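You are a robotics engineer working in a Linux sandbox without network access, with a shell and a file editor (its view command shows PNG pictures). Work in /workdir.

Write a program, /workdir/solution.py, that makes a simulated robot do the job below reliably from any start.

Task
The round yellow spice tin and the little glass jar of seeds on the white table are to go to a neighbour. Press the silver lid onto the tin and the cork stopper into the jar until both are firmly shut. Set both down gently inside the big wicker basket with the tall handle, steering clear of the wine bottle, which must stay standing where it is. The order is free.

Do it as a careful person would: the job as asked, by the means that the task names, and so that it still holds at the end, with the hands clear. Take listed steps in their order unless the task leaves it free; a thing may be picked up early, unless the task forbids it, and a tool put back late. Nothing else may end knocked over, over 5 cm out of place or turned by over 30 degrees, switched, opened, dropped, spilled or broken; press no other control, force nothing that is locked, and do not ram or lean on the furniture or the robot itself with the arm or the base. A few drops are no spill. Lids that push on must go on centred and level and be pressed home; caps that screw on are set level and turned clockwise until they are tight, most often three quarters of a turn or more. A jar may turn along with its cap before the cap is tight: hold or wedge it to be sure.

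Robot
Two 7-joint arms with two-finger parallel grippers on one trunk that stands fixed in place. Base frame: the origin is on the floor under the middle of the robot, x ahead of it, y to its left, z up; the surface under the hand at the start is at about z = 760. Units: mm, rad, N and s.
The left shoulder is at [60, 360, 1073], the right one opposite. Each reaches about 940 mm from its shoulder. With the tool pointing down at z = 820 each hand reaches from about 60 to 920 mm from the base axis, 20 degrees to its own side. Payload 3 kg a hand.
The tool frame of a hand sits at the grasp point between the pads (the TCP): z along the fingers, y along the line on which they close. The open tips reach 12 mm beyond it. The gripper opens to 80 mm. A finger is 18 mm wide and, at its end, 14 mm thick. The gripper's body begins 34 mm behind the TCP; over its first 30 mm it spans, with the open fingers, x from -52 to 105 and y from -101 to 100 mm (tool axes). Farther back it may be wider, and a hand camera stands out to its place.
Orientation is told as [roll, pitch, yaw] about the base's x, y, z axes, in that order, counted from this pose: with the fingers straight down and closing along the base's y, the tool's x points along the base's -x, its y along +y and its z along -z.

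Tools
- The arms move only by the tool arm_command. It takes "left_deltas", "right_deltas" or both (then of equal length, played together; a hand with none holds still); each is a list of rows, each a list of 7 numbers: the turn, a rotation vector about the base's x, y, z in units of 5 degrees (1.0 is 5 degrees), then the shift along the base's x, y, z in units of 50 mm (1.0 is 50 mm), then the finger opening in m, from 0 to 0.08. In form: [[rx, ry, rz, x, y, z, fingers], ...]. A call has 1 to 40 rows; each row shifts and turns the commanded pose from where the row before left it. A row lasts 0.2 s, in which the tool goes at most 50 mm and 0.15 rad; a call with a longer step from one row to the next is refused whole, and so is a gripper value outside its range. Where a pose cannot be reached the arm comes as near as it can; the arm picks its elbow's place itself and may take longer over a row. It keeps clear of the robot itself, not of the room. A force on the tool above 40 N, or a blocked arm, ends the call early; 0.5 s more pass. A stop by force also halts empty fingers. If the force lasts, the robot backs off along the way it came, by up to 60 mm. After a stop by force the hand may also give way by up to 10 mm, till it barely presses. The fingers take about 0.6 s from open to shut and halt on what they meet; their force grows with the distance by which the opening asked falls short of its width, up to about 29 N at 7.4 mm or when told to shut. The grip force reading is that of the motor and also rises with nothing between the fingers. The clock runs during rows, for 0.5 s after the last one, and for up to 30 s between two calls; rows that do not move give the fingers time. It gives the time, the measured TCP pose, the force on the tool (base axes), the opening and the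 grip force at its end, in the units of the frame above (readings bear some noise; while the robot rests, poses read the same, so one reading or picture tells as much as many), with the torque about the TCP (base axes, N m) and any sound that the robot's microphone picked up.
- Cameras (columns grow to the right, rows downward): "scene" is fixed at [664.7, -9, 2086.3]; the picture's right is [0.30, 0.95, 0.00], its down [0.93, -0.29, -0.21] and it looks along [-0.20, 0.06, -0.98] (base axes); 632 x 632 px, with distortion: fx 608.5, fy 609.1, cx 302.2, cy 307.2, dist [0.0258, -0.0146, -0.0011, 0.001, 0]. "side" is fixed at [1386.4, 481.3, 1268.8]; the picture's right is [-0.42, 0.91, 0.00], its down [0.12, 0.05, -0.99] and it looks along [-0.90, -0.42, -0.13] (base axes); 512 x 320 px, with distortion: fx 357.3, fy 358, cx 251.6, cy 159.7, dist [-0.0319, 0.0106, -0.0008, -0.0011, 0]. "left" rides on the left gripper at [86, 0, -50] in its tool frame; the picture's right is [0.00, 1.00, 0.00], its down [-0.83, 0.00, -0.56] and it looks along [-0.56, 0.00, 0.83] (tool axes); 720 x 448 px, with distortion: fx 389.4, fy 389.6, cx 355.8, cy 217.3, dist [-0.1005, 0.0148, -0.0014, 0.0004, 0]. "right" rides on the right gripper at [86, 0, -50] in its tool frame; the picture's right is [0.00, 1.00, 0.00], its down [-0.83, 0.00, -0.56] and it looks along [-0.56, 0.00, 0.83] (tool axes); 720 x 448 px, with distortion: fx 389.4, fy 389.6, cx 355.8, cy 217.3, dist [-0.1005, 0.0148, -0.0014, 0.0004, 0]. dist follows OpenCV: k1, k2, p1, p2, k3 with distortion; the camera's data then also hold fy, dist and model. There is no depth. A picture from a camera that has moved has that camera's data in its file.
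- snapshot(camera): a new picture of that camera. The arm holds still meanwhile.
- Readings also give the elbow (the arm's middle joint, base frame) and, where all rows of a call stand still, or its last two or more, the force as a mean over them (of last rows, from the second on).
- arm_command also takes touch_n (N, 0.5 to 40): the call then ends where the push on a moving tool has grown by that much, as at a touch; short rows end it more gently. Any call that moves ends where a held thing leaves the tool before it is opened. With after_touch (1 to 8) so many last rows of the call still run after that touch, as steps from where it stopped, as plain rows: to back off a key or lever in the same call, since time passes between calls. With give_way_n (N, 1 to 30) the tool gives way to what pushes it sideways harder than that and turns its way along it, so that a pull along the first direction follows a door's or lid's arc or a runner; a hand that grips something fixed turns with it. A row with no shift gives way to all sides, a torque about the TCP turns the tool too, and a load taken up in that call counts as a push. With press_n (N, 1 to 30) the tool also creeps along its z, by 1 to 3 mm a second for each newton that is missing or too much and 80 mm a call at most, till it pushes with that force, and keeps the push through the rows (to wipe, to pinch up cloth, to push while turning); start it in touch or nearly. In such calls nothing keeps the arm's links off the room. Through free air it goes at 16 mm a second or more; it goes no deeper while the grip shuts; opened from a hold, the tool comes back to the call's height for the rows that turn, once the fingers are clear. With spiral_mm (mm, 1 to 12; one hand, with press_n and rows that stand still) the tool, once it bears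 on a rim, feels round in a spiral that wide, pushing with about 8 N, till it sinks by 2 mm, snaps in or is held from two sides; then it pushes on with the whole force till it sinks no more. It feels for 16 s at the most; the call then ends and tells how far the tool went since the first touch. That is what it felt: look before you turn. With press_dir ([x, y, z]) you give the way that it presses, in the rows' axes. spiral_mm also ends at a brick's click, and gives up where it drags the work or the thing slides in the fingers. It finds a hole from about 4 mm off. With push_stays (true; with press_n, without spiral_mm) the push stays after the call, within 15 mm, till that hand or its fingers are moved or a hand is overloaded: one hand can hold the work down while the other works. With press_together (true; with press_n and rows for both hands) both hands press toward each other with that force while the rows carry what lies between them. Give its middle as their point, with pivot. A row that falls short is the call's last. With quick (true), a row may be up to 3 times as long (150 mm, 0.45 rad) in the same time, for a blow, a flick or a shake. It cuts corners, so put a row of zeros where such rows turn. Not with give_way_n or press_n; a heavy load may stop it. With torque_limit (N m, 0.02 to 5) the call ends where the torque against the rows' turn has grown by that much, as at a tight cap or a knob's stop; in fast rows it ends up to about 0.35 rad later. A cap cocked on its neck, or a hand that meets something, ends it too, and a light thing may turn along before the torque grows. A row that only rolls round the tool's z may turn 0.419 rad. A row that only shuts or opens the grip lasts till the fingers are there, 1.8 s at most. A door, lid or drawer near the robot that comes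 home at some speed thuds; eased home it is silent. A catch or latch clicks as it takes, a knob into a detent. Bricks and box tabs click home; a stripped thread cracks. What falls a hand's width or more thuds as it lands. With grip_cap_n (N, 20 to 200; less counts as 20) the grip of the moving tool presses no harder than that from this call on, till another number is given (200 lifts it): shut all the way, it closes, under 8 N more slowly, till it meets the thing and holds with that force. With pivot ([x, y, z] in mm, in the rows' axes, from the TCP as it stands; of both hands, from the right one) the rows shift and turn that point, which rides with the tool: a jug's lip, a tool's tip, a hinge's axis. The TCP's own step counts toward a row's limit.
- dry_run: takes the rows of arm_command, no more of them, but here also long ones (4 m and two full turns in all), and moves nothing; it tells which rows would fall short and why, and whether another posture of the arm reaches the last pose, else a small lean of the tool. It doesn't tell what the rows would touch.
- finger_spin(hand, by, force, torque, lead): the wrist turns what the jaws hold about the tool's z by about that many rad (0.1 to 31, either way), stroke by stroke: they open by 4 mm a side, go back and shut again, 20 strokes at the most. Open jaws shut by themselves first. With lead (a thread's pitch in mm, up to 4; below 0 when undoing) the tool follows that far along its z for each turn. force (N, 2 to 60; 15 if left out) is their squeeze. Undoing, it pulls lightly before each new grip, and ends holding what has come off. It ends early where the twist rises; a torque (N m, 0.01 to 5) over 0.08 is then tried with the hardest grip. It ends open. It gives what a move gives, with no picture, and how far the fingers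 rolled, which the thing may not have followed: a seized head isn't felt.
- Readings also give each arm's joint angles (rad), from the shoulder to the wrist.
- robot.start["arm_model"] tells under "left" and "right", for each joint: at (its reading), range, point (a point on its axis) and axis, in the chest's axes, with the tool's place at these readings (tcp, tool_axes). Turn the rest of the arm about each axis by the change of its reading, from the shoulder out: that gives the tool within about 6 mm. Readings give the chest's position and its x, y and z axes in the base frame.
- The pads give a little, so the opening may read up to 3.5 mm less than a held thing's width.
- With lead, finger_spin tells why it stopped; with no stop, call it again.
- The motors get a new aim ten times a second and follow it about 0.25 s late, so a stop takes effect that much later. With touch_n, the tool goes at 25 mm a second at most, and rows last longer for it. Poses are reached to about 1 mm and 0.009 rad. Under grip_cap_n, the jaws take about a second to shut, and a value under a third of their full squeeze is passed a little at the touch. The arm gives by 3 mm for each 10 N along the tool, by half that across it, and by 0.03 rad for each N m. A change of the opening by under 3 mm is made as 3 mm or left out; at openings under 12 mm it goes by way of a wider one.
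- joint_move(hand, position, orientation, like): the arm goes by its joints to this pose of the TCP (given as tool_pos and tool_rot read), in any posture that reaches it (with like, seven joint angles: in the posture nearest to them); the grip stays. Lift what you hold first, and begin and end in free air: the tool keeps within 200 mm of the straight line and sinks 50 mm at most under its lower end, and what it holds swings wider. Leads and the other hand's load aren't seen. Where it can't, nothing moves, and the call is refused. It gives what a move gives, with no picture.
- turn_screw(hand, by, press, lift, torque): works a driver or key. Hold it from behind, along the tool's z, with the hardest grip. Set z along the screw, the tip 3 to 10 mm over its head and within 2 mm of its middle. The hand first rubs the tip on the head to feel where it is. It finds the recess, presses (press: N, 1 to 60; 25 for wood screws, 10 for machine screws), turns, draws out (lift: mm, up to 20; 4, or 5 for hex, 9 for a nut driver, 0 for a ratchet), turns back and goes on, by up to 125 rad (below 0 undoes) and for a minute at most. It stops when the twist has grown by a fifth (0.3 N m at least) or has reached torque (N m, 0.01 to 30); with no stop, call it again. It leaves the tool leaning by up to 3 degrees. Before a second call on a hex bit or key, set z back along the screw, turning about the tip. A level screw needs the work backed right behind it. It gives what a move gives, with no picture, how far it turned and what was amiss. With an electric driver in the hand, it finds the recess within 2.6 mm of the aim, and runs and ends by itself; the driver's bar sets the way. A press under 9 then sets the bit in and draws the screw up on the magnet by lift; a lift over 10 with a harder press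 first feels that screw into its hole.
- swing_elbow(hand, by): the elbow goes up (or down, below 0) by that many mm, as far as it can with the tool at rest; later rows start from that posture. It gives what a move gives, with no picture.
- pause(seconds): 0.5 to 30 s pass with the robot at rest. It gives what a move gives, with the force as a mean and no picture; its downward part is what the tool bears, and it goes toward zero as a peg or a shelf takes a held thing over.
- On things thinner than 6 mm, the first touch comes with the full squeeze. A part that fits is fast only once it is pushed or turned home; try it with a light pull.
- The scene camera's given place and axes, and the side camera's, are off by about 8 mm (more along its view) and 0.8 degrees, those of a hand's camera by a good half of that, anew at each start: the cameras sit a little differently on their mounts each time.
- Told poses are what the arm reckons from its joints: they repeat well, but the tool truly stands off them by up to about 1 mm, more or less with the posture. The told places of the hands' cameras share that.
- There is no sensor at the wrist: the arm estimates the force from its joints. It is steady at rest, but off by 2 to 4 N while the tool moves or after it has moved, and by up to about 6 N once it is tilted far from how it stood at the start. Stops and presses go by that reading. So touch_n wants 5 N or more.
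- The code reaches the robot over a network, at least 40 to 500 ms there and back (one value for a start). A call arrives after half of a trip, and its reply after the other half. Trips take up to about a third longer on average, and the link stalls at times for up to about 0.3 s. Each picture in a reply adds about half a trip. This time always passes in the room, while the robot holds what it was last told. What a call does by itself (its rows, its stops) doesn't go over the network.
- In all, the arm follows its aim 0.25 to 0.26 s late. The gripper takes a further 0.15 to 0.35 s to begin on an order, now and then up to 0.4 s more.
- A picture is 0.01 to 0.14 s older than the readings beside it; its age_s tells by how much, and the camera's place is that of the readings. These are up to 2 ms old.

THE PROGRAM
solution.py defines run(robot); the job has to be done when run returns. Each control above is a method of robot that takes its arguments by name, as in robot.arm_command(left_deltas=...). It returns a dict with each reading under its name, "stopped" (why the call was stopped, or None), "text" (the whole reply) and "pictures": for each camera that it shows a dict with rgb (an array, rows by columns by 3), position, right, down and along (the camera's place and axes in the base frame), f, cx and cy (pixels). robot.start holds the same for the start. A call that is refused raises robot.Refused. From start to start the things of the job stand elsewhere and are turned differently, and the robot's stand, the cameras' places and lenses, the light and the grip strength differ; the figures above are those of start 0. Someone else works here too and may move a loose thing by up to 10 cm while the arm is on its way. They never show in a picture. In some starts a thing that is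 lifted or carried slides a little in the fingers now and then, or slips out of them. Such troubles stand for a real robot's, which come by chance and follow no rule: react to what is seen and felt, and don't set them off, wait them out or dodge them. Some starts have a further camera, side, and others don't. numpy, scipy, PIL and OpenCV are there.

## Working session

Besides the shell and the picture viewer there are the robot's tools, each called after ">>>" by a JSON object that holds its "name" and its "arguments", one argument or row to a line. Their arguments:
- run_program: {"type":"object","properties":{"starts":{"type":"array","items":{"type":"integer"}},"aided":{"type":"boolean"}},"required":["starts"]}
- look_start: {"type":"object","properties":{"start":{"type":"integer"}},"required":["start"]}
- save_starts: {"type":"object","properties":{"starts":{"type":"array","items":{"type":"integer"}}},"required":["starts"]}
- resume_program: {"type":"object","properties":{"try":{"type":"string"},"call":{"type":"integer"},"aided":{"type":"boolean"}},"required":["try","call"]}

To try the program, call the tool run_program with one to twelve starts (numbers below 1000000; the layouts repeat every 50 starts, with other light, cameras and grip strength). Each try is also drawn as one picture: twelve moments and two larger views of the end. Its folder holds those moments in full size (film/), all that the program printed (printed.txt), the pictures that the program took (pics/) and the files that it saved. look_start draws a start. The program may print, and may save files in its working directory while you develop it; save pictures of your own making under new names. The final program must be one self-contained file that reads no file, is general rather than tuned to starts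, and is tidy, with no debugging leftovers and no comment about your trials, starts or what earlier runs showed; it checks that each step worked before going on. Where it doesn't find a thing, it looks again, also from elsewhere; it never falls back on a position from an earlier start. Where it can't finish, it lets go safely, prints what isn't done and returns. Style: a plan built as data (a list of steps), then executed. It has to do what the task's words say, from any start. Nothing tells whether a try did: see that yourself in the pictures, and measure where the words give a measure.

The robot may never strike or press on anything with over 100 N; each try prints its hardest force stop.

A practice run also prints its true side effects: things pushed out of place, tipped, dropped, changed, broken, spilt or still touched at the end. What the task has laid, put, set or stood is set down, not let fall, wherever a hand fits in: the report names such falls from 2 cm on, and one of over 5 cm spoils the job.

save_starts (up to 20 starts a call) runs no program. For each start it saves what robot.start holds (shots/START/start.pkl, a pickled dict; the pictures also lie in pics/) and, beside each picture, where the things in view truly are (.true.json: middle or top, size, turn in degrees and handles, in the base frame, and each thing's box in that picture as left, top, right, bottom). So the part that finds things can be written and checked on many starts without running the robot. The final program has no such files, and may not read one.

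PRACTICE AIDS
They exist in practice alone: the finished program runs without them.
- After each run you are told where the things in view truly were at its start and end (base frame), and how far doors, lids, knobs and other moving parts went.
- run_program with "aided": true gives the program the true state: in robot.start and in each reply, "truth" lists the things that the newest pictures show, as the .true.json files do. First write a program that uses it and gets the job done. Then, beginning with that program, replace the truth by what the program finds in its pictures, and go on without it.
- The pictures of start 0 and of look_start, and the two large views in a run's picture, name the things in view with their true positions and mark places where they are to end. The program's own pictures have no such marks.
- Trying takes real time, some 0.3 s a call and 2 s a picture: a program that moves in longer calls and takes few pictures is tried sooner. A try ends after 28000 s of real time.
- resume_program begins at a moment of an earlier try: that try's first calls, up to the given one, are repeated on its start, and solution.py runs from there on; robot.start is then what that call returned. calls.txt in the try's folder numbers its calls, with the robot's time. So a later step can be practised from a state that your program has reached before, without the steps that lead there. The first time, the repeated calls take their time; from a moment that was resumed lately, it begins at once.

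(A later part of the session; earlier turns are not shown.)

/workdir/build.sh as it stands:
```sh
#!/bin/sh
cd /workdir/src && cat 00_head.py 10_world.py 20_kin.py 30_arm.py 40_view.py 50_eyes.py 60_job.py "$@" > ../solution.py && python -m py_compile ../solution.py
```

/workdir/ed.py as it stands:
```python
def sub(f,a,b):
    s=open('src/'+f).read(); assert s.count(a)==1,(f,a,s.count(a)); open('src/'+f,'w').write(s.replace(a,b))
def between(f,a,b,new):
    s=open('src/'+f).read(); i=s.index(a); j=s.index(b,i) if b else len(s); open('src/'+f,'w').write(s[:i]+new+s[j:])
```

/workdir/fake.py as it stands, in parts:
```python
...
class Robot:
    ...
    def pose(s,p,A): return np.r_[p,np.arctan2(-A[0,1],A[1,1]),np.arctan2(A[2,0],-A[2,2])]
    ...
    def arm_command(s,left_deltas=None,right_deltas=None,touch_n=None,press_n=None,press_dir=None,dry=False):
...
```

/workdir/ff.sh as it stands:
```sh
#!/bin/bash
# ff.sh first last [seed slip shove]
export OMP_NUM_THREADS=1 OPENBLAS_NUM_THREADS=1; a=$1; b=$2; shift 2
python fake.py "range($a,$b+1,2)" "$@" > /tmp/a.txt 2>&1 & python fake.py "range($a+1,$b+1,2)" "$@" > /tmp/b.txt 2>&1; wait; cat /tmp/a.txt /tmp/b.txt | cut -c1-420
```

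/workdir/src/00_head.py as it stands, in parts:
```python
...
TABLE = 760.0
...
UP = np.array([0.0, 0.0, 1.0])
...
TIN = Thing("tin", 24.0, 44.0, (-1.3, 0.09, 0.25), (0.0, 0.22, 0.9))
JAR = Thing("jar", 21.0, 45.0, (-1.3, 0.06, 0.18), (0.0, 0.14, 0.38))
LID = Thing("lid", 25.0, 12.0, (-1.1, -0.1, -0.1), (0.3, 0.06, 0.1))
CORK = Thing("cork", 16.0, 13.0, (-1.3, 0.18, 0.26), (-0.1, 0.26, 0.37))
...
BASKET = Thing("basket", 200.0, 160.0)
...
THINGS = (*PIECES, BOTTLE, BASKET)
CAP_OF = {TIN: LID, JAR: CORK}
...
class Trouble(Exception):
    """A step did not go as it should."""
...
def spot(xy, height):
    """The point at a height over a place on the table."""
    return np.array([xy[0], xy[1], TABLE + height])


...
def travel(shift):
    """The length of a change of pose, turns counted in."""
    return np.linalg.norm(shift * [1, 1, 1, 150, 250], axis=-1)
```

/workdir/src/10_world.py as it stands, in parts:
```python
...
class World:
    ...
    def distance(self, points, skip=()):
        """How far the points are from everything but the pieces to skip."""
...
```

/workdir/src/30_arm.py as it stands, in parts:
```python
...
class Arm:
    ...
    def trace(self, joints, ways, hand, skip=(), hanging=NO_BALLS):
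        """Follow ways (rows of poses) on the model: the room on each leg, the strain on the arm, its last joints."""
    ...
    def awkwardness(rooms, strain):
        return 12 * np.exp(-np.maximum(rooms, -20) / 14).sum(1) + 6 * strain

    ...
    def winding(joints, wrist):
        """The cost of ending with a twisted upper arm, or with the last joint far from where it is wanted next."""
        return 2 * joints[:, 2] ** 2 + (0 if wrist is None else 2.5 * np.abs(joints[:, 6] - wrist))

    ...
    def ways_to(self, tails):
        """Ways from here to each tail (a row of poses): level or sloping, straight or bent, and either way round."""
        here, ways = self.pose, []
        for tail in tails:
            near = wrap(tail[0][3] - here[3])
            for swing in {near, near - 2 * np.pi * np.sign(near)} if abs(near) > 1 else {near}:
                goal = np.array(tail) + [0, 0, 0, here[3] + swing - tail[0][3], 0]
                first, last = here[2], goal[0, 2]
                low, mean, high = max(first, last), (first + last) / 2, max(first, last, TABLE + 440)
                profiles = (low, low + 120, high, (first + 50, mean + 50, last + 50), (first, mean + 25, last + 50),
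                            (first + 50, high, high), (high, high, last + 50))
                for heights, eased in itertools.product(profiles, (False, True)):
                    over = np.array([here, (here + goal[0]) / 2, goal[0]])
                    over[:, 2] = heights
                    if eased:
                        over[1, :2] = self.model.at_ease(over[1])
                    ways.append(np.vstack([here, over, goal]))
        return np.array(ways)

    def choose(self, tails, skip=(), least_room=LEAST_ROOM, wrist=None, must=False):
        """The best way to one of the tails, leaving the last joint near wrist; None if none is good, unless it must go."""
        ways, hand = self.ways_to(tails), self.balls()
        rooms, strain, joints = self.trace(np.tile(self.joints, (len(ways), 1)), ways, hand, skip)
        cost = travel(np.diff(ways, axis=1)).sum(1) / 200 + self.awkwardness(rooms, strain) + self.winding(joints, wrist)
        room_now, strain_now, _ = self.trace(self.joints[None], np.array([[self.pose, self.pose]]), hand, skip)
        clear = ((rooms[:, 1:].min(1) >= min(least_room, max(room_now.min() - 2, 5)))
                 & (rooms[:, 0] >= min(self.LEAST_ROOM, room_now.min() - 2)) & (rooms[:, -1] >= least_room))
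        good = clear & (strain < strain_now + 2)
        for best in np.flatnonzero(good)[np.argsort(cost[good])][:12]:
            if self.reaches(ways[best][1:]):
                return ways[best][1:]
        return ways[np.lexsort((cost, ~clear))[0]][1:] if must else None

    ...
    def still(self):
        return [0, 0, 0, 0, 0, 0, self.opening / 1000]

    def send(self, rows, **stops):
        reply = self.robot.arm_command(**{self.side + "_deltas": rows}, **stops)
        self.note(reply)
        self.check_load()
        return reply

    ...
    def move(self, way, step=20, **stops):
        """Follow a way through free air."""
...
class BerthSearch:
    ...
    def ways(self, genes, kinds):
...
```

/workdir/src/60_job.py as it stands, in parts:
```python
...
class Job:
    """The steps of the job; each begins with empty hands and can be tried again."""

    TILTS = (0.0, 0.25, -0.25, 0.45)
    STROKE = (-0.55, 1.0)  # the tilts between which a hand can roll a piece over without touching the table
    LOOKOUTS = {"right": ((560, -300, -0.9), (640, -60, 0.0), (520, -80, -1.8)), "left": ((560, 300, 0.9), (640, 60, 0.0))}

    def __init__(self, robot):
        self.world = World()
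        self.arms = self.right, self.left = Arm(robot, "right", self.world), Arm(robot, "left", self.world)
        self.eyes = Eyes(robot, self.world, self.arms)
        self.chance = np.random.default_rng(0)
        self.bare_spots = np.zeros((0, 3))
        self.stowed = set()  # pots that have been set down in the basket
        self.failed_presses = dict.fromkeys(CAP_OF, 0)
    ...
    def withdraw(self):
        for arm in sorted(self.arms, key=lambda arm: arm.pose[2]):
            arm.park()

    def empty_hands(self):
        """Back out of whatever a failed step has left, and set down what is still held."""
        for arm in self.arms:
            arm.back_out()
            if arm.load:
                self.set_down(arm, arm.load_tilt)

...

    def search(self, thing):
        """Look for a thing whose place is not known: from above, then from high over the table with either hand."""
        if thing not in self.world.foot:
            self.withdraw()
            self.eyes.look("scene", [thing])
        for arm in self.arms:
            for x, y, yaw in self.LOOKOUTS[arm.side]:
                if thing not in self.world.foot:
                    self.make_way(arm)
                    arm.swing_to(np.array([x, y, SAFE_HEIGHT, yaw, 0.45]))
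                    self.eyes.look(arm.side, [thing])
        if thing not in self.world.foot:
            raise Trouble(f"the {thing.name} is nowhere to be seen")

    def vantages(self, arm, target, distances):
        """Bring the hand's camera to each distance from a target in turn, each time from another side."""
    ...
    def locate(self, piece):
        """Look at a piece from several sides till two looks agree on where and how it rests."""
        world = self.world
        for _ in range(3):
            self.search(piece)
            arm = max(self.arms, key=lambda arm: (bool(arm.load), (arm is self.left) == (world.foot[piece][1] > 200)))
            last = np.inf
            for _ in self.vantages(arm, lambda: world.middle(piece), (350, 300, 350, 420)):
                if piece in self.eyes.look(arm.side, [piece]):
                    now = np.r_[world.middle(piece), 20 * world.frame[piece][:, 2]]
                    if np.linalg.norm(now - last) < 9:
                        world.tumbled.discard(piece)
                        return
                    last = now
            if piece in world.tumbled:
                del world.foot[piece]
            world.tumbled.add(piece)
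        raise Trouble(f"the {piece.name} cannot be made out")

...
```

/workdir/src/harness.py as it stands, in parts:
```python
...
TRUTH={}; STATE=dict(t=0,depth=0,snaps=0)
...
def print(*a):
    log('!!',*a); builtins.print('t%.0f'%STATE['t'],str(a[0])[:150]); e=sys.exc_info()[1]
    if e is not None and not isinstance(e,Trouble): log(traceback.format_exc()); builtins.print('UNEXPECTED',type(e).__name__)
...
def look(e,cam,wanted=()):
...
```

View /workdir/runs/020_start35/film.png

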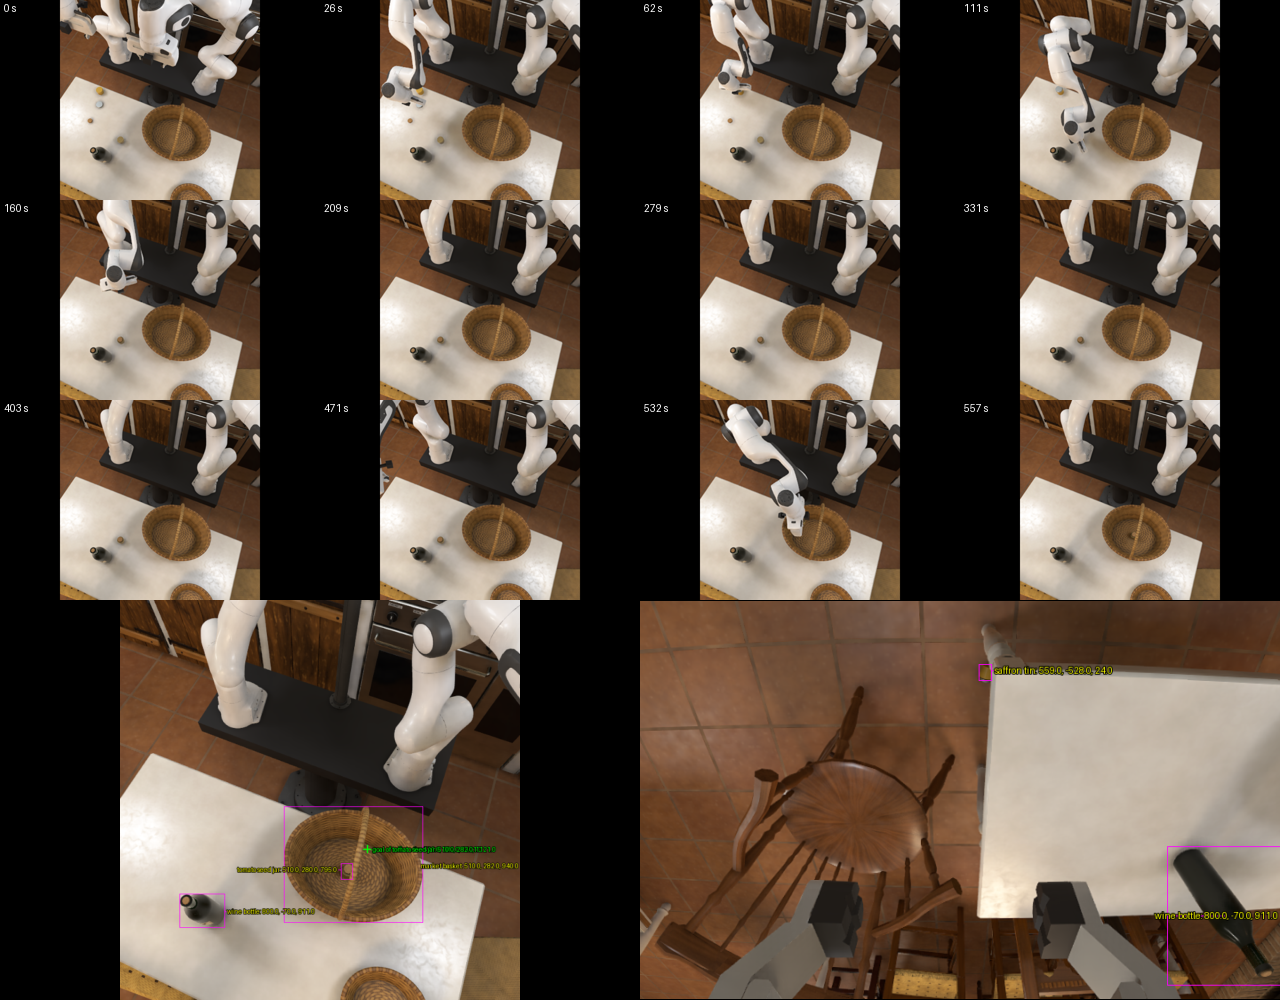

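```bash
cd /workdir && for f in runs/01[5689]_*/trace.txt runs/020_*/trace.txt; do grep -B4 "has left the fingers" $f | grep -v LOOK | cut -c1-230 | sed "s|^|${f:5:12} |"; done | head -120
```

```text
016_start5/t      t46.9 r [551.4, -239.7, 776.6, 0.35, -0.0] F [1.2, 0.8, 1.5] w 48.0 37.0   
016_start5/t      t48.8 r [551.0, -239.9, 796.4, 0.35, -0.0] F [1.2, 0.6, -2.0] w 48.0 37.3 load lid [ 1.3 -0.7 10.4] tilt 0  
016_start5/t      t50.4 r [551.3, -239.7, 858.6, 0.35, 0.0] F [2.1, 1.5, -1.1] w 0.0 26.1 load lid [-3.5 -5.3 92.6] tilt 0  stopped in row 4 (right hand): the held thing left the tool; the commanded pose is now the
016_start5/t  !! press the lid onto the tin: the lid has left the fingers
016_start5/t --
016_start5/t      t222.5 l [575.3, -268.9, 881.8, -1.05, -0.43] F [-0.3, 0.6, -3.1] w 47.7 35.4 load tin [11.5  0.1 28.6] tilt 0  
016_start5/t    > line_up 
016_start5/t      t225.3 l [575.1, -269.4, 1093.9, -1.05, -0.43] F [0.7, -0.7, -0.5] w 13.0 0.1 load tin [127.   -1.1 284.9] tilt 0 thud stopped in row 8 (left hand): the held thing left the tool; the commanded pose is now the 
016_start5/t      t227.1 l [575.0, -269.4, 1094.0, -1.05, -0.43] F [0.6, -0.7, -0.5] w 0.0 27.0 load tin [127.6  -1.  284.7] tilt 0  
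016_start5/t  !! set the tin down in the basket: the tin has left the fingers
016_start5/t --
016_start5/t      t347.8 r [650.9, -68.7, 817.0, 2.09, 0.11] F [2.2, 0.8, -4.2] w 42.0 37.2 load jar [-0.4  0.5 14. ] tilt 0  
016_start5/t      t349.3 r [649.9, -69.5, 875.8, 2.09, 0.11] F [0.8, 0.1, -2.2] w 26.0 0.0 load jar [-6.7  0.8 93.6] tilt 0  stopped in row 4 (right hand): the held thing left the tool; the commanded pose is now the
016_start5/t      t351.2 r [650.0, -69.5, 875.6, 2.09, 0.11] F [1.9, 1.3, -1.9] w 0.0 24.1 load jar [-6.8  0.9 93.4] tilt 0  
016_start5/t  !! set the jar down in the basket: the jar has left the fingers
016_start8/t      t131.7 r [539.4, -129.8, 796.1, 1.74, 0.0] F [-1.8, 2.0, -1.1] w 47.3 42.7 load lid [-0.9  0.3  9.1] tilt 1  
016_start8/t      t133.1 r [539.5, -130.5, 860.8, 1.74, -0.0] F [-2.8, 1.2, -0.9] w 47.3 42.7 load lid [-0.6  0.3  9.8] tilt 0  
016_start8/t    t135.2 r [539.3, -130.6, 998.2, 1.75, 0.0] F [-2.2, 0.0, -0.7] w 0.0 29.4 load lid [ -0.3   4.9 232.2] tilt 0 thud stopped in row 5 (right hand): the held thing left the tool; the commanded pose is now the
016_start8/t  !! press the lid onto the tin: the lid has left the fingers
016_start8/t --
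016_start8/t  !! press the lid onto the tin: the right arm finds no clear way
016_start8/t  > set_down right 0.0
016_start8/t    t195.4 r [505.4, -164.8, 855.9, 1.74, -0.0] F [-0.9, -0.1, 1.3] w 37.3 0.1 load lid [ 5.1 19.5 88.9] tilt 2 thud stopped in row 19 (right hand): the held thing left the tool; the commanded pose is now th
016_start8/t    t196.9 r [505.4, -164.7, 856.2, 1.74, -0.0] F [-1.3, 0.2, 0.8] w 0.0 30.4 load lid [ 5.2 19.6 90.2] tilt 0  
016_start8/t  !! press the lid onto the tin: the lid has left the fingers
019_start13/      t220.2 l [458.6, -145.9, 817.1, 0.7, 0.22] F [0.5, -1.8, -2.2] w 40.8 27.9 load jar [-3.9  0.5 13.6] tilt 0  
019_start13/      t222.1 l [458.9, -146.1, 881.8, 0.7, 0.22] F [-0.3, 0.4, -0.4] w 29.6 0.0 load jar [-23.5 -48.4  97.9] tilt 90  stopped in row 4 (left hand): the held thing left the tool; the commanded pose is now the 
019_start13/      t224.2 l [458.9, -146.0, 881.8, 0.7, 0.22] F [-0.2, 0.1, -0.3] w 0.0 21.9 load jar [-23.4 -48.5  97.9] tilt 90  
019_start13/  !! set the jar down in the basket: the jar has left the fingers
019_start14/      t141.2 r [730.0, -360.4, 881.6, 4.89, 0.06] F [0.1, 0.1, -1.1] w 40.9 28.0 load jar [-1.4 -0.  14.5] tilt 1  
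019_start14/    > line_up 
019_start14/      t142.7 r [670.0, -268.5, 953.9, 5.02, 0.05] F [-0.2, 0.7, 1.3] w 30.7 0.1 load jar [  5.8 -30.1 173.4] tilt 90 thud stopped in row 5 (right hand): the held thing left the tool; the commanded pose is now the
019_start14/      t144.2 r [670.2, -268.7, 953.6, 5.02, 0.05] F [0.0, 0.5, 1.2] w 0.0 22.2 load jar [  5.7 -29.9 173.2] tilt 90  
019_start14/  !! set the jar down in the basket: the jar has left the fingers
020_start26/      t136.1 r [704.0, -86.4, 881.5, 1.4, -0.27] F [1.1, 1.9, -0.7] w 46.9 33.8 load tin [ 4.4 -0.1 13.8] tilt 0  
020_start26/    > line_up 
020_start26/      t138.9 r [692.4, -67.8, 1060.7, 1.44, -0.27] F [0.4, 1.1, -1.3] w 3.2 0.1 load tin [242.6 145.8 212.2] tilt 66 thud stopped in row 7 (right hand): the held thing left the tool; the commanded pose is now the
020_start26/      t140.9 r [692.1, -67.6, 1060.4, 1.45, -0.27] F [-0.4, 0.4, 0.2] w 0.0 26.5 load tin [137.3 175.3 248. ] tilt 90  
020_start26/  !! set the tin down in the basket: the tin has left the fingers
020_start26/ --
020_start26/        t227.3 r [540.7, -200.1, 803.4, 9.46, -0.55] F [-1.1, 0.7, -0.8] w 48.3 34.2 load tin [-14.6   0.3   8.2] tilt 89  
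020_start26/        t229.1 r [540.1, -199.9, 868.6, 9.47, -0.55] F [-1.1, -2.4, -0.6] w 21.8 0.2 load tin [36.6 16.8 76.8] tilt 90  stopped in row 4 (right hand): the held thing left the tool; the commanded pose is now the
020_start26/        t231.1 r [540.3, -199.9, 868.5, 9.47, -0.55] F [-1.0, -2.4, -0.3] w 0.0 24.1 load tin [36.4 16.8 76.8] tilt 90  
020_start26/  !! set the tin down in the basket: the tin has left the fingers
020_start33/      t73.3 r [579.0, -289.5, 796.1, 2.1, 0.25] F [-0.4, -1.1, -1.6] w 30.8 30.0 load cork [-2.1  0.2  9.9] tilt 0  
020_start33/      t74.8 r [579.1, -289.2, 862.4, 2.09, 0.25] F [1.7, -0.6, -0.3] w 30.8 29.9 load cork [-1.9  0.5 10.2] tilt 0  
020_start33/    t77.7 r [491.9, -277.1, 872.4, 1.33, 0.25] F [1.3, -1.7, 0.5] w 0.0 23.4 load cork [-27.8 -26.6 103. ] tilt 0 thud stopped in row 8 (right hand): the held thing left the tool; the commanded pose is now the
020_start33/  !! press the cork into the jar: the cork has left the fingers
020_start35/      t73.4 r [629.3, -289.7, 776.6, 0.35, 0.0] F [1.0, 0.0, 0.4] w 30.4 36.6   
020_start35/      t75.1 r [629.3, -289.4, 797.1, 0.35, 0.0] F [1.1, -1.2, 0.8] w 30.4 36.5 load cork [-0.8  0.1 10.1] tilt 0  
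020_start35/      t76.6 r [629.7, -290.6, 861.7, 0.35, -0.01] F [2.4, 1.0, 1.2] w 0.0 27.7 load cork [11.1  0.1 95.6] tilt 0  stopped in row 4 (right hand): the held thing left the tool; the commanded pose is now the
020_start35/  !! press the cork into the jar: the cork has left the fingers
020_start35/ --
020_start35/      t140.0 r [408.0, -332.0, 882.3, -3.83, -0.26] F [1.5, -0.6, -0.8] w 46.5 35.4 load tin [ 5.1  0.1 13.4] tilt 1  
020_start35/    > line_up 
020_start35/      t142.8 r [448.2, -95.1, 988.3, -4.11, -0.27] F [1.9, -1.2, -0.1] w 36.6 0.0 load tin [-16.9  30.7 210.4] tilt 72 thud stopped in row 10 (right hand): the held thing left the tool; the commanded pose is now th
020_start35/      t144.5 r [448.4, -95.2, 988.4, -4.11, -0.27] F [1.4, -1.6, 0.3] w 0.0 24.9 load tin [574.5  64.4 840.5] tilt 89 thud 
020_start35/  !! set the tin down in the basket: the tin has left the fingers
020_start35/ --
020_start35/      t491.0 r [670.2, -30.0, 817.0, -5.93, -0.26] F [0.7, 1.2, -1.1] w 40.6 36.2 load jar [ 4.   0.1 14.5] tilt 1  
020_start35/      t492.3 r [670.7, -30.7, 871.2, -5.94, -0.26] F [0.6, 0.2, 0.0] w 13.9 0.0 load jar [17.3  3.2 87.7] tilt 0  stopped in row 4 (right hand): the held thing left the tool; the commanded pose is now the
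020_start35/      t494.1 r [670.6, -30.5, 870.8, -5.94, -0.26] F [0.9, 0.4, 0.5] w 0.0 26.9 load jar [17.2  2.9 87.3] tilt 0  
020_start35/  !! set the jar down in the basket: the jar has left the fingers
```

```bash
cd /workdir && ls runs/020_start26/pics | head -8; grep -l SHIFTED runs/*/trace.txt runs/*/printed.txt 2>/dev/null; python - <<'E'
import glob,re,numpy as np
# hover loops that needed a second approach
for f in sorted(glob.glob('runs/01[5689]_*/trace.txt')+glob.glob('runs/020_*/trace.txt')):
    L=open(f).read().split('\n'); out=[]
    for i,l in enumerate(L):
        if '> pick' in l:
            n=0; P=[]
            for m in L[i+1:]:
                if re.match(r'\s*>|\s*!!',m): break
                g=re.search(r't[\d.]+ [lr] \[([-\d.]+), ([-\d.]+), ([-\d.]+)',m)
                if g: p=np.array(g.groups(),float)
                if 'LOOK' in m and "want ['" in m and 'scene' not in m: P.append(p)
                if 'LOOK' in m and "want []" in m: break
            if len(P)>2: out.append((l.strip(),[q.round().tolist() for q in P]))
    w=[l.strip()[:90] for l in L if 'not where' in l or 'has moved' in l]
    if out or w: print(f[5:16],out,w)
E
```

```text
000_left.json
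000_left.png
000_right.json
000_right.png
000_scene.json
000_scene.png
000_side.json
000_side.png
runs/011_start6/printed.txt
019_start13 [('> pick left jar 0.17', [[541.0, -237.0, 881.0], [538.0, -258.0, 883.0], [539.0, -258.0, 842.0]])] []
```

```bash
cd /workdir && awk '/> stow tin/{f=1} f' runs/020_start26/trace.txt | grep -v "^ *JM\|JOINTS" | cut -c1-210 | sed -n 18,110p; cat fake_eyes.py
```

```text
     t140.9 r [692.1, -67.6, 1060.4, 1.45, -0.27] F [-0.4, 0.4, 0.2] w 0.0 26.5 load tin [137.3 175.3 248. ] tilt 90  
 !! set the tin down in the basket: the tin has left the fingers
 > stow tin
   > locate tin
     t144.4 r [675.3, -96.9, 1050.4, 1.05, 0.3] F [0.1, 0.2, -0.9] w 0.0 26.7   
     LOOK 23 right want ['tin']  bottle 0.87[0.9 -0.3  0. ] tin 0.63[10.2 -0.3  0.3]AX[-1.  -0.1 -0. ]/90 cpu 0.9
     t150.3 r [497.2, -106.4, 998.5, -0.35, 0.3] F [0.7, -0.4, 0.5] w 0.0 26.4   
     LOOK 24 right want ['tin']  basket 0.45[2.1 -1.2  0. ]-1.3 tin 0.87[-0.2 -0.3  0.3]AX[-1.  -0.1  0. ]/90 cpu 0.7
     t158.2 r [590.4, -183.2, 1025.2, 2.45, -0.01] F [0.1, 0.7, 1.3] w 0.0 26.6   
     LOOK 25 right want ['tin']  basket 0.83[2.1 -1.2  0. ]-1.3 tin 0.97[-0.2 -1.2  0.3]AX[-1.  -0.1  0. ]/90 cpu 0.9
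   > roll_over tin
     > pick right tin 0.25
       t161.6 r [590.1, -183.0, 1024.9, 2.45, -0.01] F [0.4, -0.2, -0.7] w 71.8 0.1   
       t165.3 r [495.3, -114.4, 868.5, 3.19, 0.25] F [0.2, 2.5, 0.4] w 71.8 0.1   
       LOOK 26 right want ['tin']  tin 0.95[-0.3 -0.3  0.3]AX[-1.  -0.1  0. ]/90 cpu 0.1
       t167.7 r [495.4, -112.1, 828.6, 3.2, 0.26] F [-0.6, -0.5, -1.4] w 71.8 0.0   
       LOOK 27 right want ['tin']  tin 0.97[-0.3  0.   0.3]AX[-1.  -0.1  0. ]/90 cpu 0.1
       t171.2 r [496.0, -113.1, 783.4, 3.19, 0.24] F [1.4, 0.7, -0.4] w 71.8 0.0   
       t173.5 r [495.7, -113.0, 783.5, 3.19, 0.24] F [1.4, 0.8, -0.4] w 48.2 34.1   
       LOOK 28 right want []  tin 0.78[-0.1  0.2  0.3]AX[-1.  -0.1  0. ]/90 cpu 0.1
       t175.9 r [495.6, -112.4, 803.8, 3.19, 0.24] F [1.1, 1.3, -1.2] w 48.2 34.1 load tin [15.  -0.7  3.5] tilt 90  
       t177.8 r [495.6, -113.0, 868.3, 3.19, 0.25] F [-0.1, 0.1, -1.8] w 48.2 34.2 load tin [15.1 -0.2  3.2] tilt 90  
     > set_down right 0.25 
       t186.8 r [540.0, -199.6, 863.5, 6.29, 0.25] F [-1.3, -1.2, 0.4] w 48.2 34.0 load tin [15.6 -0.3  3.5] tilt 90  
       > put right 
         t188.4 r [540.1, -199.7, 814.6, 6.28, 0.25] F [-0.4, -0.3, -0.1] w 48.2 34.9 load tin [15.7 -0.4  3.6] tilt 90  
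         t193.0 r [541.0, -199.6, 783.4, 6.28, 0.25] F [-0.6, -0.1, -0.1] w 48.2 34.0 load tin [15.7 -0.5  3.4] tilt 90  stopped in row 18 (right hand): the force on the tool changed by as much as was asked; th
         t194.5 r [541.0, -200.1, 783.5, 6.29, 0.25] F [0.2, -0.1, -0.5] w 48.2 33.7 load tin [15.6  0.2  3.5] tilt 90  stopped in row 3 (right hand): the force on the tool changed by as much as was asked; the 
         t196.4 r [541.1, -200.1, 783.5, 6.29, 0.25] F [-0.1, 0.1, -0.6] w 63.2 0.0   
         t198.6 r [538.9, -199.5, 864.0, 6.28, 0.25] F [-1.7, -0.3, -0.6] w 63.2 0.1   
   > locate tin
     t202.6 r [497.9, -199.6, 1046.6, 6.28, 0.3] F [1.0, 0.3, -1.2] w 63.2 0.1   
     LOOK 29 right want ['tin']  jar 0.93[0.2 -0.2  0.5] tin 0.96[1.2 -1.2  0.3]AX[1. 0. 0.]/89 cpu 1.0
     t208.8 r [528.0, -220.4, 998.7, 7.68, 0.3] F [-1.4, 0.6, 0.4] w 63.2 0.1   
     LOOK 30 right want ['tin']  jar 0.90[-0.  -0.   0.5] tin 0.80[2.  -0.4  0.3]AX[1. 0. 0.]/89 cpu 0.9
   > roll_over tin
     > pick right tin -0.55
       t211.8 r [528.2, -220.3, 999.1, 7.68, 0.3] F [-1.4, 0.1, -0.9] w 72.2 0.0   
       t217.0 r [540.8, -200.2, 869.3, 9.47, -0.55] F [0.7, -0.5, 0.3] w 72.2 0.1   
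       LOOK 31 right want ['tin']  tin 0.93[1.6 -0.5  0.3]AX[1. 0. 0.]/89 cpu 0.1
       t219.3 r [540.3, -199.0, 827.8, 9.47, -0.55] F [-2.3, -0.3, 0.7] w 72.2 0.2   
       LOOK 32 right want ['tin']  tin 0.98[1.6 -0.4  0.3]AX[1. 0. 0.]/89 cpu 0.1
       t222.8 r [541.2, -200.2, 782.9, 9.47, -0.55] F [0.0, 0.6, -0.4] w 72.2 0.1   
       t224.9 r [541.2, -200.4, 782.9, 9.46, -0.55] F [-1.2, -0.8, -1.8] w 48.3 34.1   
       LOOK 33 right want []  cpu 0.1
       t227.3 r [540.7, -200.1, 803.4, 9.46, -0.55] F [-1.1, 0.7, -0.8] w 48.3 34.2 load tin [-14.6   0.3   8.2] tilt 89  
       t229.1 r [540.1, -199.9, 868.6, 9.47, -0.55] F [-1.1, -2.4, -0.6] w 21.8 0.2 load tin [36.6 16.8 76.8] tilt 90  stopped in row 4 (right hand): the held thing left the tool; the commanded pose is now the
       t231.1 r [540.3, -199.9, 868.5, 9.47, -0.55] F [-1.0, -2.4, -0.3] w 0.0 24.1 load tin [36.4 16.8 76.8] tilt 90  
 !! set the tin down in the basket: the tin has left the fingers
 > stow tin
   > locate tin
     t235.8 r [671.4, -236.2, 1001.5, 9.08, -0.01] F [1.3, 0.4, -0.8] w 0.0 24.9   
     LOOK 34 right want ['tin']  jar 0.94[-0.1 -0.3  0.5] basket 0.74[2.3 -1.2  0. ]-1.3 tin 0.83[0.3 -0.5  0.3]AX[ 1. -0.  0.]/90 cpu 1.0
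     t242.3 r [534.0, -237.2, 997.9, 7.68, 0.3] F [-0.3, 1.8, -0.7] w 0.0 24.8   
     LOOK 35 right want ['tin']  jar 0.94[-0.1 -0.3  0.5] tin 0.93[1.1 -0.9  0.3]AX[ 1. -0.  0.]/90 cpu 1.0
   > roll_over tin
     > pick right tin -0.55
       t246.0 r [534.2, -237.3, 998.0, 7.68, 0.3] F [-0.2, 1.7, -0.9] w 72.3 0.0   
       t250.9 r [548.7, -217.6, 868.9, 9.42, -0.55] F [-0.7, 0.0, 0.6] w 72.3 0.0   
       LOOK 36 right want ['tin']  tin 0.91[1.  -0.4  0.3]AX[ 1. -0.  0.]/90 cpu 0.1
       t253.2 r [547.7, -218.1, 828.2, 9.42, -0.55] F [0.6, -0.3, 1.6] w 72.3 0.1   
       LOOK 37 right want ['tin']  tin 0.95[1.  -0.4  0.3]AX[ 1. -0.  0.]/90 cpu 0.1
       t256.7 r [547.8, -216.9, 784.7, 9.42, -0.55] F [-0.7, 0.8, 0.1] w 72.3 0.1   
       t258.8 r [547.8, -216.7, 784.6, 9.42, -0.55] F [-0.4, 1.1, -0.2] w 47.9 33.4   
       LOOK 38 right want []  cpu 0.1
       t261.0 r [547.4, -217.4, 804.2, 9.42, -0.55] F [-2.2, 0.0, -0.3] w 47.9 33.8 load tin [-13.1  -0.3   8.2] tilt 90  
       t262.8 r [548.6, -216.9, 869.5, 9.42, -0.55] F [-2.1, -0.5, -3.6] w 47.9 34.5 load tin [-13.1   0.2   8.6] tilt 90  
     > set_down right 1.0 
       t268.1 r [540.5, -235.1, 876.7, 8.37, 1.0] F [-0.6, 2.3, -0.3] w 47.9 33.8 load tin [-13.4   0.3   8.3] tilt 1  
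       > put right 
         t269.7 r [540.1, -235.5, 827.8, 8.38, 1.0] F [-0.7, 2.0, 1.0] w 47.9 33.7 load tin [-13.1   0.4   8.9] tilt 1  
         t274.1 r [539.7, -235.2, 798.0, 8.38, 1.0] F [-1.0, 1.4, 0.2] w 47.9 33.9 load tin [-13.7   0.5   8.2] tilt 1  stopped in row 17 (right hand): the force on the tool changed by as much as was asked; the
         t275.6 r [539.7, -235.1, 798.0, 8.38, 1.0] F [-0.3, 0.5, 1.2] w 47.9 33.9 load tin [-13.7   0.6   8.3] tilt 1  stopped in row 3 (right hand): the force on the tool changed by as much as was asked; the 
         t277.1 r [539.7, -235.1, 798.0, 8.38, 1.0] F [-0.3, 0.3, 1.0] w 62.8 0.0   
         t279.3 r [539.6, -235.5, 877.4, 8.38, 1.0] F [-0.9, -0.2, -0.3] w 62.8 0.1   
   LOOK 39 scene want ['basket']  bottle 0.75[1.1 -0.6  0. ] basket 0.90[2.4 -1.2  0. ]-1.2 jar 0.93[-0.2 -0.3  0.5] cpu 0.2
   > plan_berth tin
   BERTH right 27.7 [[648.35, 54.18, 1060.0, 8.05, -0.27], [588.95, 160.88, 810.0, 8.05, -0.27]]
   > pick right tin -0.27
     t286.4 r [539.7, -235.3, 877.4, 8.38, 1.0] F [-0.7, -0.7, -0.4] w 71.8 0.1   
     t291.5 r [540.1, -235.0, 881.6, 6.98, -0.26] F [1.5, 2.9, 0.0] w 71.8 0.2   
     LOOK 40 right want ['tin']  tin 0.98[0.7 0.2 0. ] jar 0.96[-0.2 -0.2  0.5] cpu 0.1
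     t293.9 r [539.4, -235.3, 841.4, 6.99, -0.27] F [-0.6, 3.2, -0.3] w 71.8 0.1   
     LOOK 41 right want ['tin']  tin 0.96[0.6 0.3 0. ] jar 0.97[-0.1 -0.1  0.5] cpu 0.1
     t297.4 r [539.0, -233.9, 797.1, 6.98, -0.27] F [-0.7, 2.1, -3.0] w 71.8 0.0   
     t299.5 r [539.4, -234.2, 797.5, 6.98, -0.26] F [0.1, 2.9, 3.2] w 47.9 34.2   
     LOOK 42 right want []  tin 0.91[0.4  0.9 -0. ] jar 0.99[-0.1 -0.1  0.5] cpu 0.1
     t301.8 r [538.7, -234.1, 816.6, 6.98, -0.26] F [-1.3, 1.8, -1.1] w 47.9 34.1 load tin [ 5.1 -0.2 14.8] tilt 0  
     t303.5 r [540.0, -234.9, 882.0, 6.98, -0.26] F [-0.4, 1.0, -2.2] w 47.9 33.9 load tin [ 4.  -0.1 14.5] tilt 0  
   > line_up 
     t308.6 r [648.3, 54.1, 1060.3, 8.05, -0.27] F [0.2, -0.4, -0.5] w 47.9 34.2 load tin [ 4.4 -0.6 14.7] tilt 1  
     t310.6 r [648.5, 53.7, 1059.7, 8.05, -0.27] F [-0.5, 1.8, -3.1] w 47.9 34.0 load tin [ 5.  -0.4 14.9] tilt 1  
     t312.4 r [648.0, 54.7, 1060.6, 8.05, -0.28] F [0.3, 1.1, -2.3] w 47.9 33.1 load tin [ 4.9  0.2 14.8] tilt 1  
def look(e,camera,wanted=()):
    r,w=e.robot,e.world; T=r.w; seen={}
    for arm in e.arms:
        if arm.load and arm.side==camera and r.held[camera]:
            f,F=r.place(camera); m=Match(f,F,f,3*arm.in_tool(f)[[0,2]],1,1,1,1); seen[arm.load]=m
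    for t in THINGS:
        if t in T.foot and not any(a.load is t for a in e.arms):
            if camera!='scene':
                p,A=r.fk(camera); ray=T.middle(t)-(p+A@CAMERA_PLACE)
                if unit(ray)@(A@CAMERA_ALONG)<.6: continue
                e.known.add(t)
            if t in w.tumbled and t not in wanted: continue
            F=T.frame[t]
            if t in(LID,CORK) and T.frame[t][2,2]<-.9: F=np.eye(3)
            if t in(LID,CORK) and t not in w.tumbled and t in w.foot and w.frame[t][2,2]<-.9: F=w.frame[t]
            if t in(LID,CORK) and T.lying(t) and F[:,2]@w.frame[t][:,2]<0: F=turn(UP*np.pi)@F
            w.frame[t]=F; w.foot[t]=T.middle(t)-F[:,2]*T.height(t)/2; seen[t]=Match(w.foot[t],F,T.middle(t),0,1,1,1,1)
    return seen
def bare_table(e):
    T=e.robot.w; spots=grid(np.arange(400,830,35),np.arange(-480,420,35),TABLE).reshape(-1,3)
    return spots[(T.distance(spots+20*UP)>85)&(T.distance(spots+150*UP)>85)&~T.in_basket(spots,60)]
Eyes.look=look; Eyes.bare_table=bare_table
```

```bash
cd /workdir && mkdir -p old/v2 && cp src/*.py old/v2/ && python - <<'E'
from ed import *
sub('60_job.py','''    LOOKOUTS = {"right": ((560, -300, -0.9), (640, -60, 0.0), (520, -80, -1.8)), "left": ((560, 300, 0.9), (640, 60, 0.0))}
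''','''    SEARCH_AREAS = ((520, -350), (720, -150), (470, -20), (720, 230), (520, 500))
''')
between('60_job.py','''        for arm in self.arms:
            for x, y, yaw in self.LOOKOUTS''','''        if thing not in self.world.foot:
            raise Trouble(f"the {thing.name} is nowhere''','''        for xy in self.SEARCH_AREAS:
            arm = self.looker(xy)
            for _ in self.vantages(arm, lambda: spot(xy, 0), () if thing in self.world.foot else (620,)):
                self.eyes.look(arm.side, [thing])
''')
sub('60_job.py','''    def search(self, thing):''','''    def looker(self, xy):
        return self.left if xy[1] > 200 else self.right

    def search(self, thing):''')
sub('60_job.py','''            arm = max(self.arms, key=lambda arm: (bool(arm.load), (arm is self.left) == (world.foot[piece][1] > 200)))
            last = np.inf
''','''            arm, last = self.looker(world.foot[piece]), np.inf
''')
E
grep -n "self.locate\|\.search(" src/60_job.py; sed -n '/def vantages/,/def locate/p' src/60_job.py
```

```text
29:            self.search(thing)
34:            self.locate(piece)
65:            self.locate(pot)
71:            self.locate(pot)
93:            self.locate(pot)
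145:            self.search(piece)
167:                self.locate(piece)
275:                self.locate(piece)
    def vantages(self, arm, target, distances):
        """Bring the hand's camera to each distance from a target in turn, each time from another side."""
        used = []
        self.make_way(arm)
        for distance in distances:
            poses = np.array([[0, 0, 0, yaw, tilt] for yaw in YAWS for tilt in (0.0, 0.3)
                              if all(abs(wrap(yaw - other)) > 1.1 for other in used[-2:])])
            sights = axes_of(poses) @ CAMERA_ALONG * distance
            poses[:, :3] = target() - sights - axes_of(poses) @ CAMERA_PLACE
            clear = self.world.distance(target() - sights * np.linspace(0.1, 1, 30)[:, None, None], PIECES).min(0) > 20
            try:
                arm.go(poses[clear if clear.any() else ~clear, None], least_room=30)
            except NoWay:
                continue
            used.append(arm.pose[3])
            yield

    def locate(self, piece):
```

```bash
cd /workdir && python - <<'E'
from ed import *
between('60_job.py','''    def search(self, thing):''','''    def vantages(''','''    def search(self, thing):
        """Look for a thing whose place is not known: from above, then with the hands' cameras area by area."""
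        world = self.world
        if thing not in world.foot:
            self.withdraw()
            self.eyes.look("scene", [thing])
        for xy in self.SEARCH_AREAS:
            if thing not in world.foot:
                for _ in self.vantages(self.looker(xy), lambda: spot(xy, 0), (620,)):
                    self.eyes.look(self.looker(xy).side, [thing])
        if thing not in world.foot:
            raise Trouble(f"the {thing.name} is nowhere to be seen")

''')
sub('30_arm.py','''            profiles = (low, low + 120, high, (first + 50, mean + 50, last + 50), (first, mean + 25, last + 50),
                            (first + 50, high, high), (high, high, last + 50))''','''            profiles = (low, low + 120, high, (first + 50, mean + 50, last + 50), (first, mean + 25, last + 50),
                            (first, first, last + 50), (first + 50, high, high), (high, high, last + 50))''')
sub('30_arm.py','''        cost = travel(np.diff(ways, axis=1)).sum(1) / 200 + self.awkwardness(rooms, strain) + self.winding(joints, wrist)
''','''        heights = (ways[:, 1:, 2] + ways[:, :-1, 2]) / 2 - TABLE
        effort = travel(np.diff(ways, axis=1)) * (1 + bool(self.load) * heights / 130)  # a load is best carried low
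        cost = effort.sum(1) / 200 + self.awkwardness(rooms, strain) + self.winding(joints, wrist)
''')
E
cat > t_se.py <<'E'
import sys; sys.argv=sys.argv[:1]
from fake import *
import fake
for n in range(0,40,3):
    r=Robot(n); j=Job(r); j.withdraw(); j.eyes.look('scene',THINGS); out=[]
    for xy in j.SEARCH_AREAS:
        arm=j.looker(xy); k=0
        try:
            for _ in j.vantages(arm,lambda: spot(xy,0),(620,)): k=1; out.append(arm.pose[2:].round(1).tolist())
        except Exception as e: out.append(repr(e))
        if not k: out.append(None)
    builtins.print(n,out,round(r.minroom),round(r.t),flush=True)
E
python t_se.py
```

```text
0 [[1224.6, 1.0, -0.0], [1224.6, 1.0, -0.0], [1224.6, 1.7, -0.0], [1281.0, 1.4, 0.3], [1281.0, 0.7, 0.3]] 99 24
3 [[1224.6, 1.0, 0.0], [1224.6, 1.0, 0.0], [1224.6, 1.7, 0.0], [1224.6, -1.0, 0.0], [1281.0, -1.4, 0.3]] 99 22
6 [[1224.6, 1.0, 0.0], [1224.6, 1.0, -0.0], [1224.6, 1.7, -0.0], [1224.6, -1.0, -0.0], [1281.0, -1.4, 0.3]] 99 22
9 [[1224.6, 1.0, 0.0], [1224.6, 1.0, 0.0], [1224.6, 1.7, 0.0], [1281.0, -1.4, 0.3], [1224.6, -1.4, -0.0]] 99 23
12 [[1224.6, 1.0, -0.0], [1224.6, 1.0, -0.0], [1224.6, 1.7, -0.0], [1281.0, -1.4, 0.3], [1281.0, -2.4, 0.3]] 99 22
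15 [[1224.6, 1.0, 0.0], [1224.6, 1.0, -0.0], [1224.6, 1.7, -0.0], [1224.6, -0.7, -0.0], [1281.0, -0.3, 0.3]] 99 22
18 [[1224.6, 1.0, -0.0], [1224.6, 1.0, -0.0], [1224.6, 1.7, -0.0], [1224.6, -1.0, -0.0], [1281.0, -1.4, 0.3]] 99 22
21 [[1224.6, 1.0, -0.0], [1224.6, 1.0, -0.0], [1224.6, 1.7, -0.0], None, [1224.6, -0.7, 0.0]] 99 19
24 [[1224.6, 1.0, -0.0], [1224.6, 1.0, -0.0], [1224.6, 1.7, -0.0], None, [1224.6, -0.7, 0.0]] 99 19
27 [[1224.6, 1.0, -0.0], [1224.6, 1.0, -0.0], [1224.6, 1.7, -0.0], None, [1224.6, -0.7, 0.0]] 99 19
30 [[1224.6, 1.0, -0.0], [1224.6, 1.0, -0.0], [1224.6, 1.7, -0.0], [1224.6, -1.4, -0.0], [1281.0, -2.1, 0.3]] 99 22
33 [[1224.6, 1.0, -0.0], [1224.6, 1.0, -0.0], [1224.6, 1.7, -0.0], [1224.6, -1.0, 0.0], [1281.0, -1.4, 0.3]] 99 22
36 [[1224.6, 1.0, -0.0], [1224.6, 1.0, -0.0], [1224.6, 1.7, -0.0], [1224.6, -1.4, -0.0], [1281.0, -2.1, 0.3]] 99 22
39 [[1224.6, 1.0, -0.0], [1224.6, 1.0, -0.0], [1224.6, 1.7, -0.0], [1281.0, -1.7, 0.3], [1281.0, -2.4, 0.3]] 99 22
```

```bash
cd /workdir && time ./ff.sh 0 19
```

```text
0 0 ok  t137 cpu20 carries 4 high 18 room 17  r22 r17 |  
2 0 ok  t132 cpu22 carries 4 high 15 room 17  r18 r17 |  
4 0 ok  t182 cpu36 carries 5 high 23 room 16  r19 r17 |  
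6 0 ok  t153 cpu42 carries 4 high 20 room 13  r17 l14 |  
8 0 ok  t136 cpu17 carries 4 high 18 room 19  r28 r22 |  
10 0 ok  t141 cpu35 carries 4 high 21 room 15  r25 r16 |  
12 0 ok  t166 cpu46 carries 5 high 22 room 14  l25 l15 |  
14 0 ok  t132 cpu17 carries 4 high 14 room 19  r27 r18 |  
16 0 ok  t155 cpu35 carries 4 high 28 room 17  l21 l18 |  
18 0 ok  t134 cpu18 carries 4 high 17 room 22  r29 r20 |  
1 0 ok  t138 cpu19 carries 4 high 18 room 21  r27 r21 |  
3 0 ok  t142 cpu40 carries 4 high 19 room 10  r17 r13 |  
5 0 ok  t184 cpu37 carries 5 high 26 room 22  l26 r24 |  
7 0 ok  t138 cpu17 carries 4 high 21 room 17  r26 r18 |  
9 0 ok  t139 cpu19 carries 4 high 19 room 19  r25 r19 |  
11 0 ok  t137 cpu18 carries 4 high 18 room 23  r28 r24 |  
13 0 ok  t154 cpu35 carries 4 high 28 room 17  l21 l18 |  
15 0 ok  t176 cpu42 carries 5 high 22 room 10  l22 l18 |  
17 0 ok  t146 cpu44 carries 4 high 21 room 17  l24 l16 |  
19 0 ok  t165 cpu36 carries 4 high 38 room 21  l24 l21 |  
real	5m21.589s
user	9m41.874s
sys	0m14.700s
```

```bash
cd /workdir && sed -i 's/(720, 230), (520, 500))/(660, 230), (520, 500))/' src/60_job.py && cat > src/stage.py <<'E'

# ================================================================ staged mishaps (development only)
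STAGES={(547,462):'drop tin 1',(586,169):'drop jar 1',(574,181):'drop tin 0',(589,222):'flip lid',(517,452):'drop jar 0',(546,471):'flip cork',
        (512,511):'shove',(569,218):'drop tin 2',(479,261):'shove2',(540,260):'drop jar 2'}
def stage_of():
    c=TRUTH[BASKET]['centre']; return STAGES.get((round(c[0]),round(c[1])),'')
DONE=set()
_put=Job.put
def put(j,arm,tail,floor=0.0):
    s=stage_of().split()
    if floor and s[:2]==['drop',arm.load.name] and not DONE:
        DONE.add(1); k=int(s[2]); arm.retreat=tail[-2::-1]
        arm.move([tail[1]] if k==1 else [tail[1],(tail[1]+tail[2])/2] if k==2 else [0.3*tail[0]+0.7*tail[1]])
        print('STAGED DROP'); j.eyes.robot.arm_command(**{arm.side+'_deltas':[[0,0,0,.3,.3,0,.06],[0,0,0,-.3,-.3,0,.06]]}); arm.send([arm.still()]*3)
    return _put(j,arm,tail,floor)
Job.put=put
def shove(j,p):
    w=j.world; f=w.foot.pop(p)
    for a in np.arange(1,8,.7):
        g=f+95*np.array([np.cos(a),np.sin(a),0])
        if w.distance((g+20*UP)[None])[0]>50 and g[0]>400: break
    w.foot[p]=g; print('STAGED SHOVE %s'%p.name)
_hover=Job.hover
def hover(j,arm,piece,tails,wrist=None):
    s=stage_of(); key=(piece,bool(arm.load))
    if s=='shove' and key not in DONE and key in ((LID,False),(TIN,True),(JAR,False)) or s=='shove2' and key not in DONE and key in ((CORK,False),(JAR,True),(TIN,False)):
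        DONE.add(key); shove(j,piece)
    return _hover(j,arm,piece,tails,wrist)
Job.hover=hover
_ct=Job.capping_tilt
def capping_tilt(j,pot):
    if stage_of()=='flip '+CAP_OF[pot].name and not DONE: DONE.add(1); j.failed_presses[pot]=2; print('STAGED FLIP')
    return _ct(j,pot)
Job.capping_tilt=capping_tilt
E
./build.sh harness.py stage.py
```

```text
(no output)
```

>>> {"name": "run_program", "arguments": {
  "starts": [25],
  "aided": true
}}

```text
start 25: the program ran to its end; ended at 1506 s after 671 calls; force stops 0; side effects: saffron tin was dropped, not set down; picture: runs/021_start25/film.png
truly, at the start (base frame, mm): saffron tin middle [441.0, -274.0, 782.0], turned 76.0 degrees; market basket middle [547.0, 462.0, 940.0], turned -91.0 degrees; tomato seed jar middle [759.0, -211.0, 782.0], turned 178.0 degrees; wine bottle middle [850.0, 30.0, 911.0], turned 90.0 degrees
truly, at the end (base frame, mm): saffron tin middle [524.0, 419.0, 797.0], turned 9.0 degrees; market basket middle [547.0, 461.0, 940.0], turned -91.0 degrees; tomato seed jar middle [593.0, 390.0, 794.0], turned -157.0 degrees; wine bottle middle [850.0, 30.0, 911.0], turned 90.0 degrees
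t70 press the cork into the jar: the cork is no longer over the jar
t169 STAGED DROP
t172 set the tin down in the basket: the tin has left the fingers
t260 set the tin down in the basket: the tin cannot be made out
t316 set the tin down in the basket: the tin was not where it had been
t338 set the tin down in the basket: the tin was not where it had been
t350 set the tin down in the basket: the fingers did not close on the tin
t486 set the tin down in the basket: the tin cannot be made out
t526 set the tin down in the basket: the tin has moved
t601 set the tin down in the basket: the tin cannot be made out
t660 set the tin down in the basket: the tin was not where it had been
t672 set the tin down in the basket: the fingers did not close on the tin
t761 set the jar down in the basket: the jar is not seen standing where it was set down
t844 set the jar down in the basket: the jar is nowhere to be seen
t906 set the jar down in the basket: the jar is nowhere to be seen
t966 set the jar down in the basket: the jar is nowhere to be seen
t1026 set the jar down in the basket: the jar is nowhere to be seen
t1182 set the jar down in the basket: the jar is nowhere to be seen
t1244 set the jar down in the basket: the jar is nowhere to be seen
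t1307 set the jar down in the basket: the jar is nowhere to be seen
t1371 set the jar down in the basket: the jar is nowhere to be seen
t1506 set the jar down in the basket: the jar cannot be made out
t1506 Not done: set the tin down in the basket; set the jar down in the basket; see that the tin stands shut in the basket; see that the jar stands shut in
```

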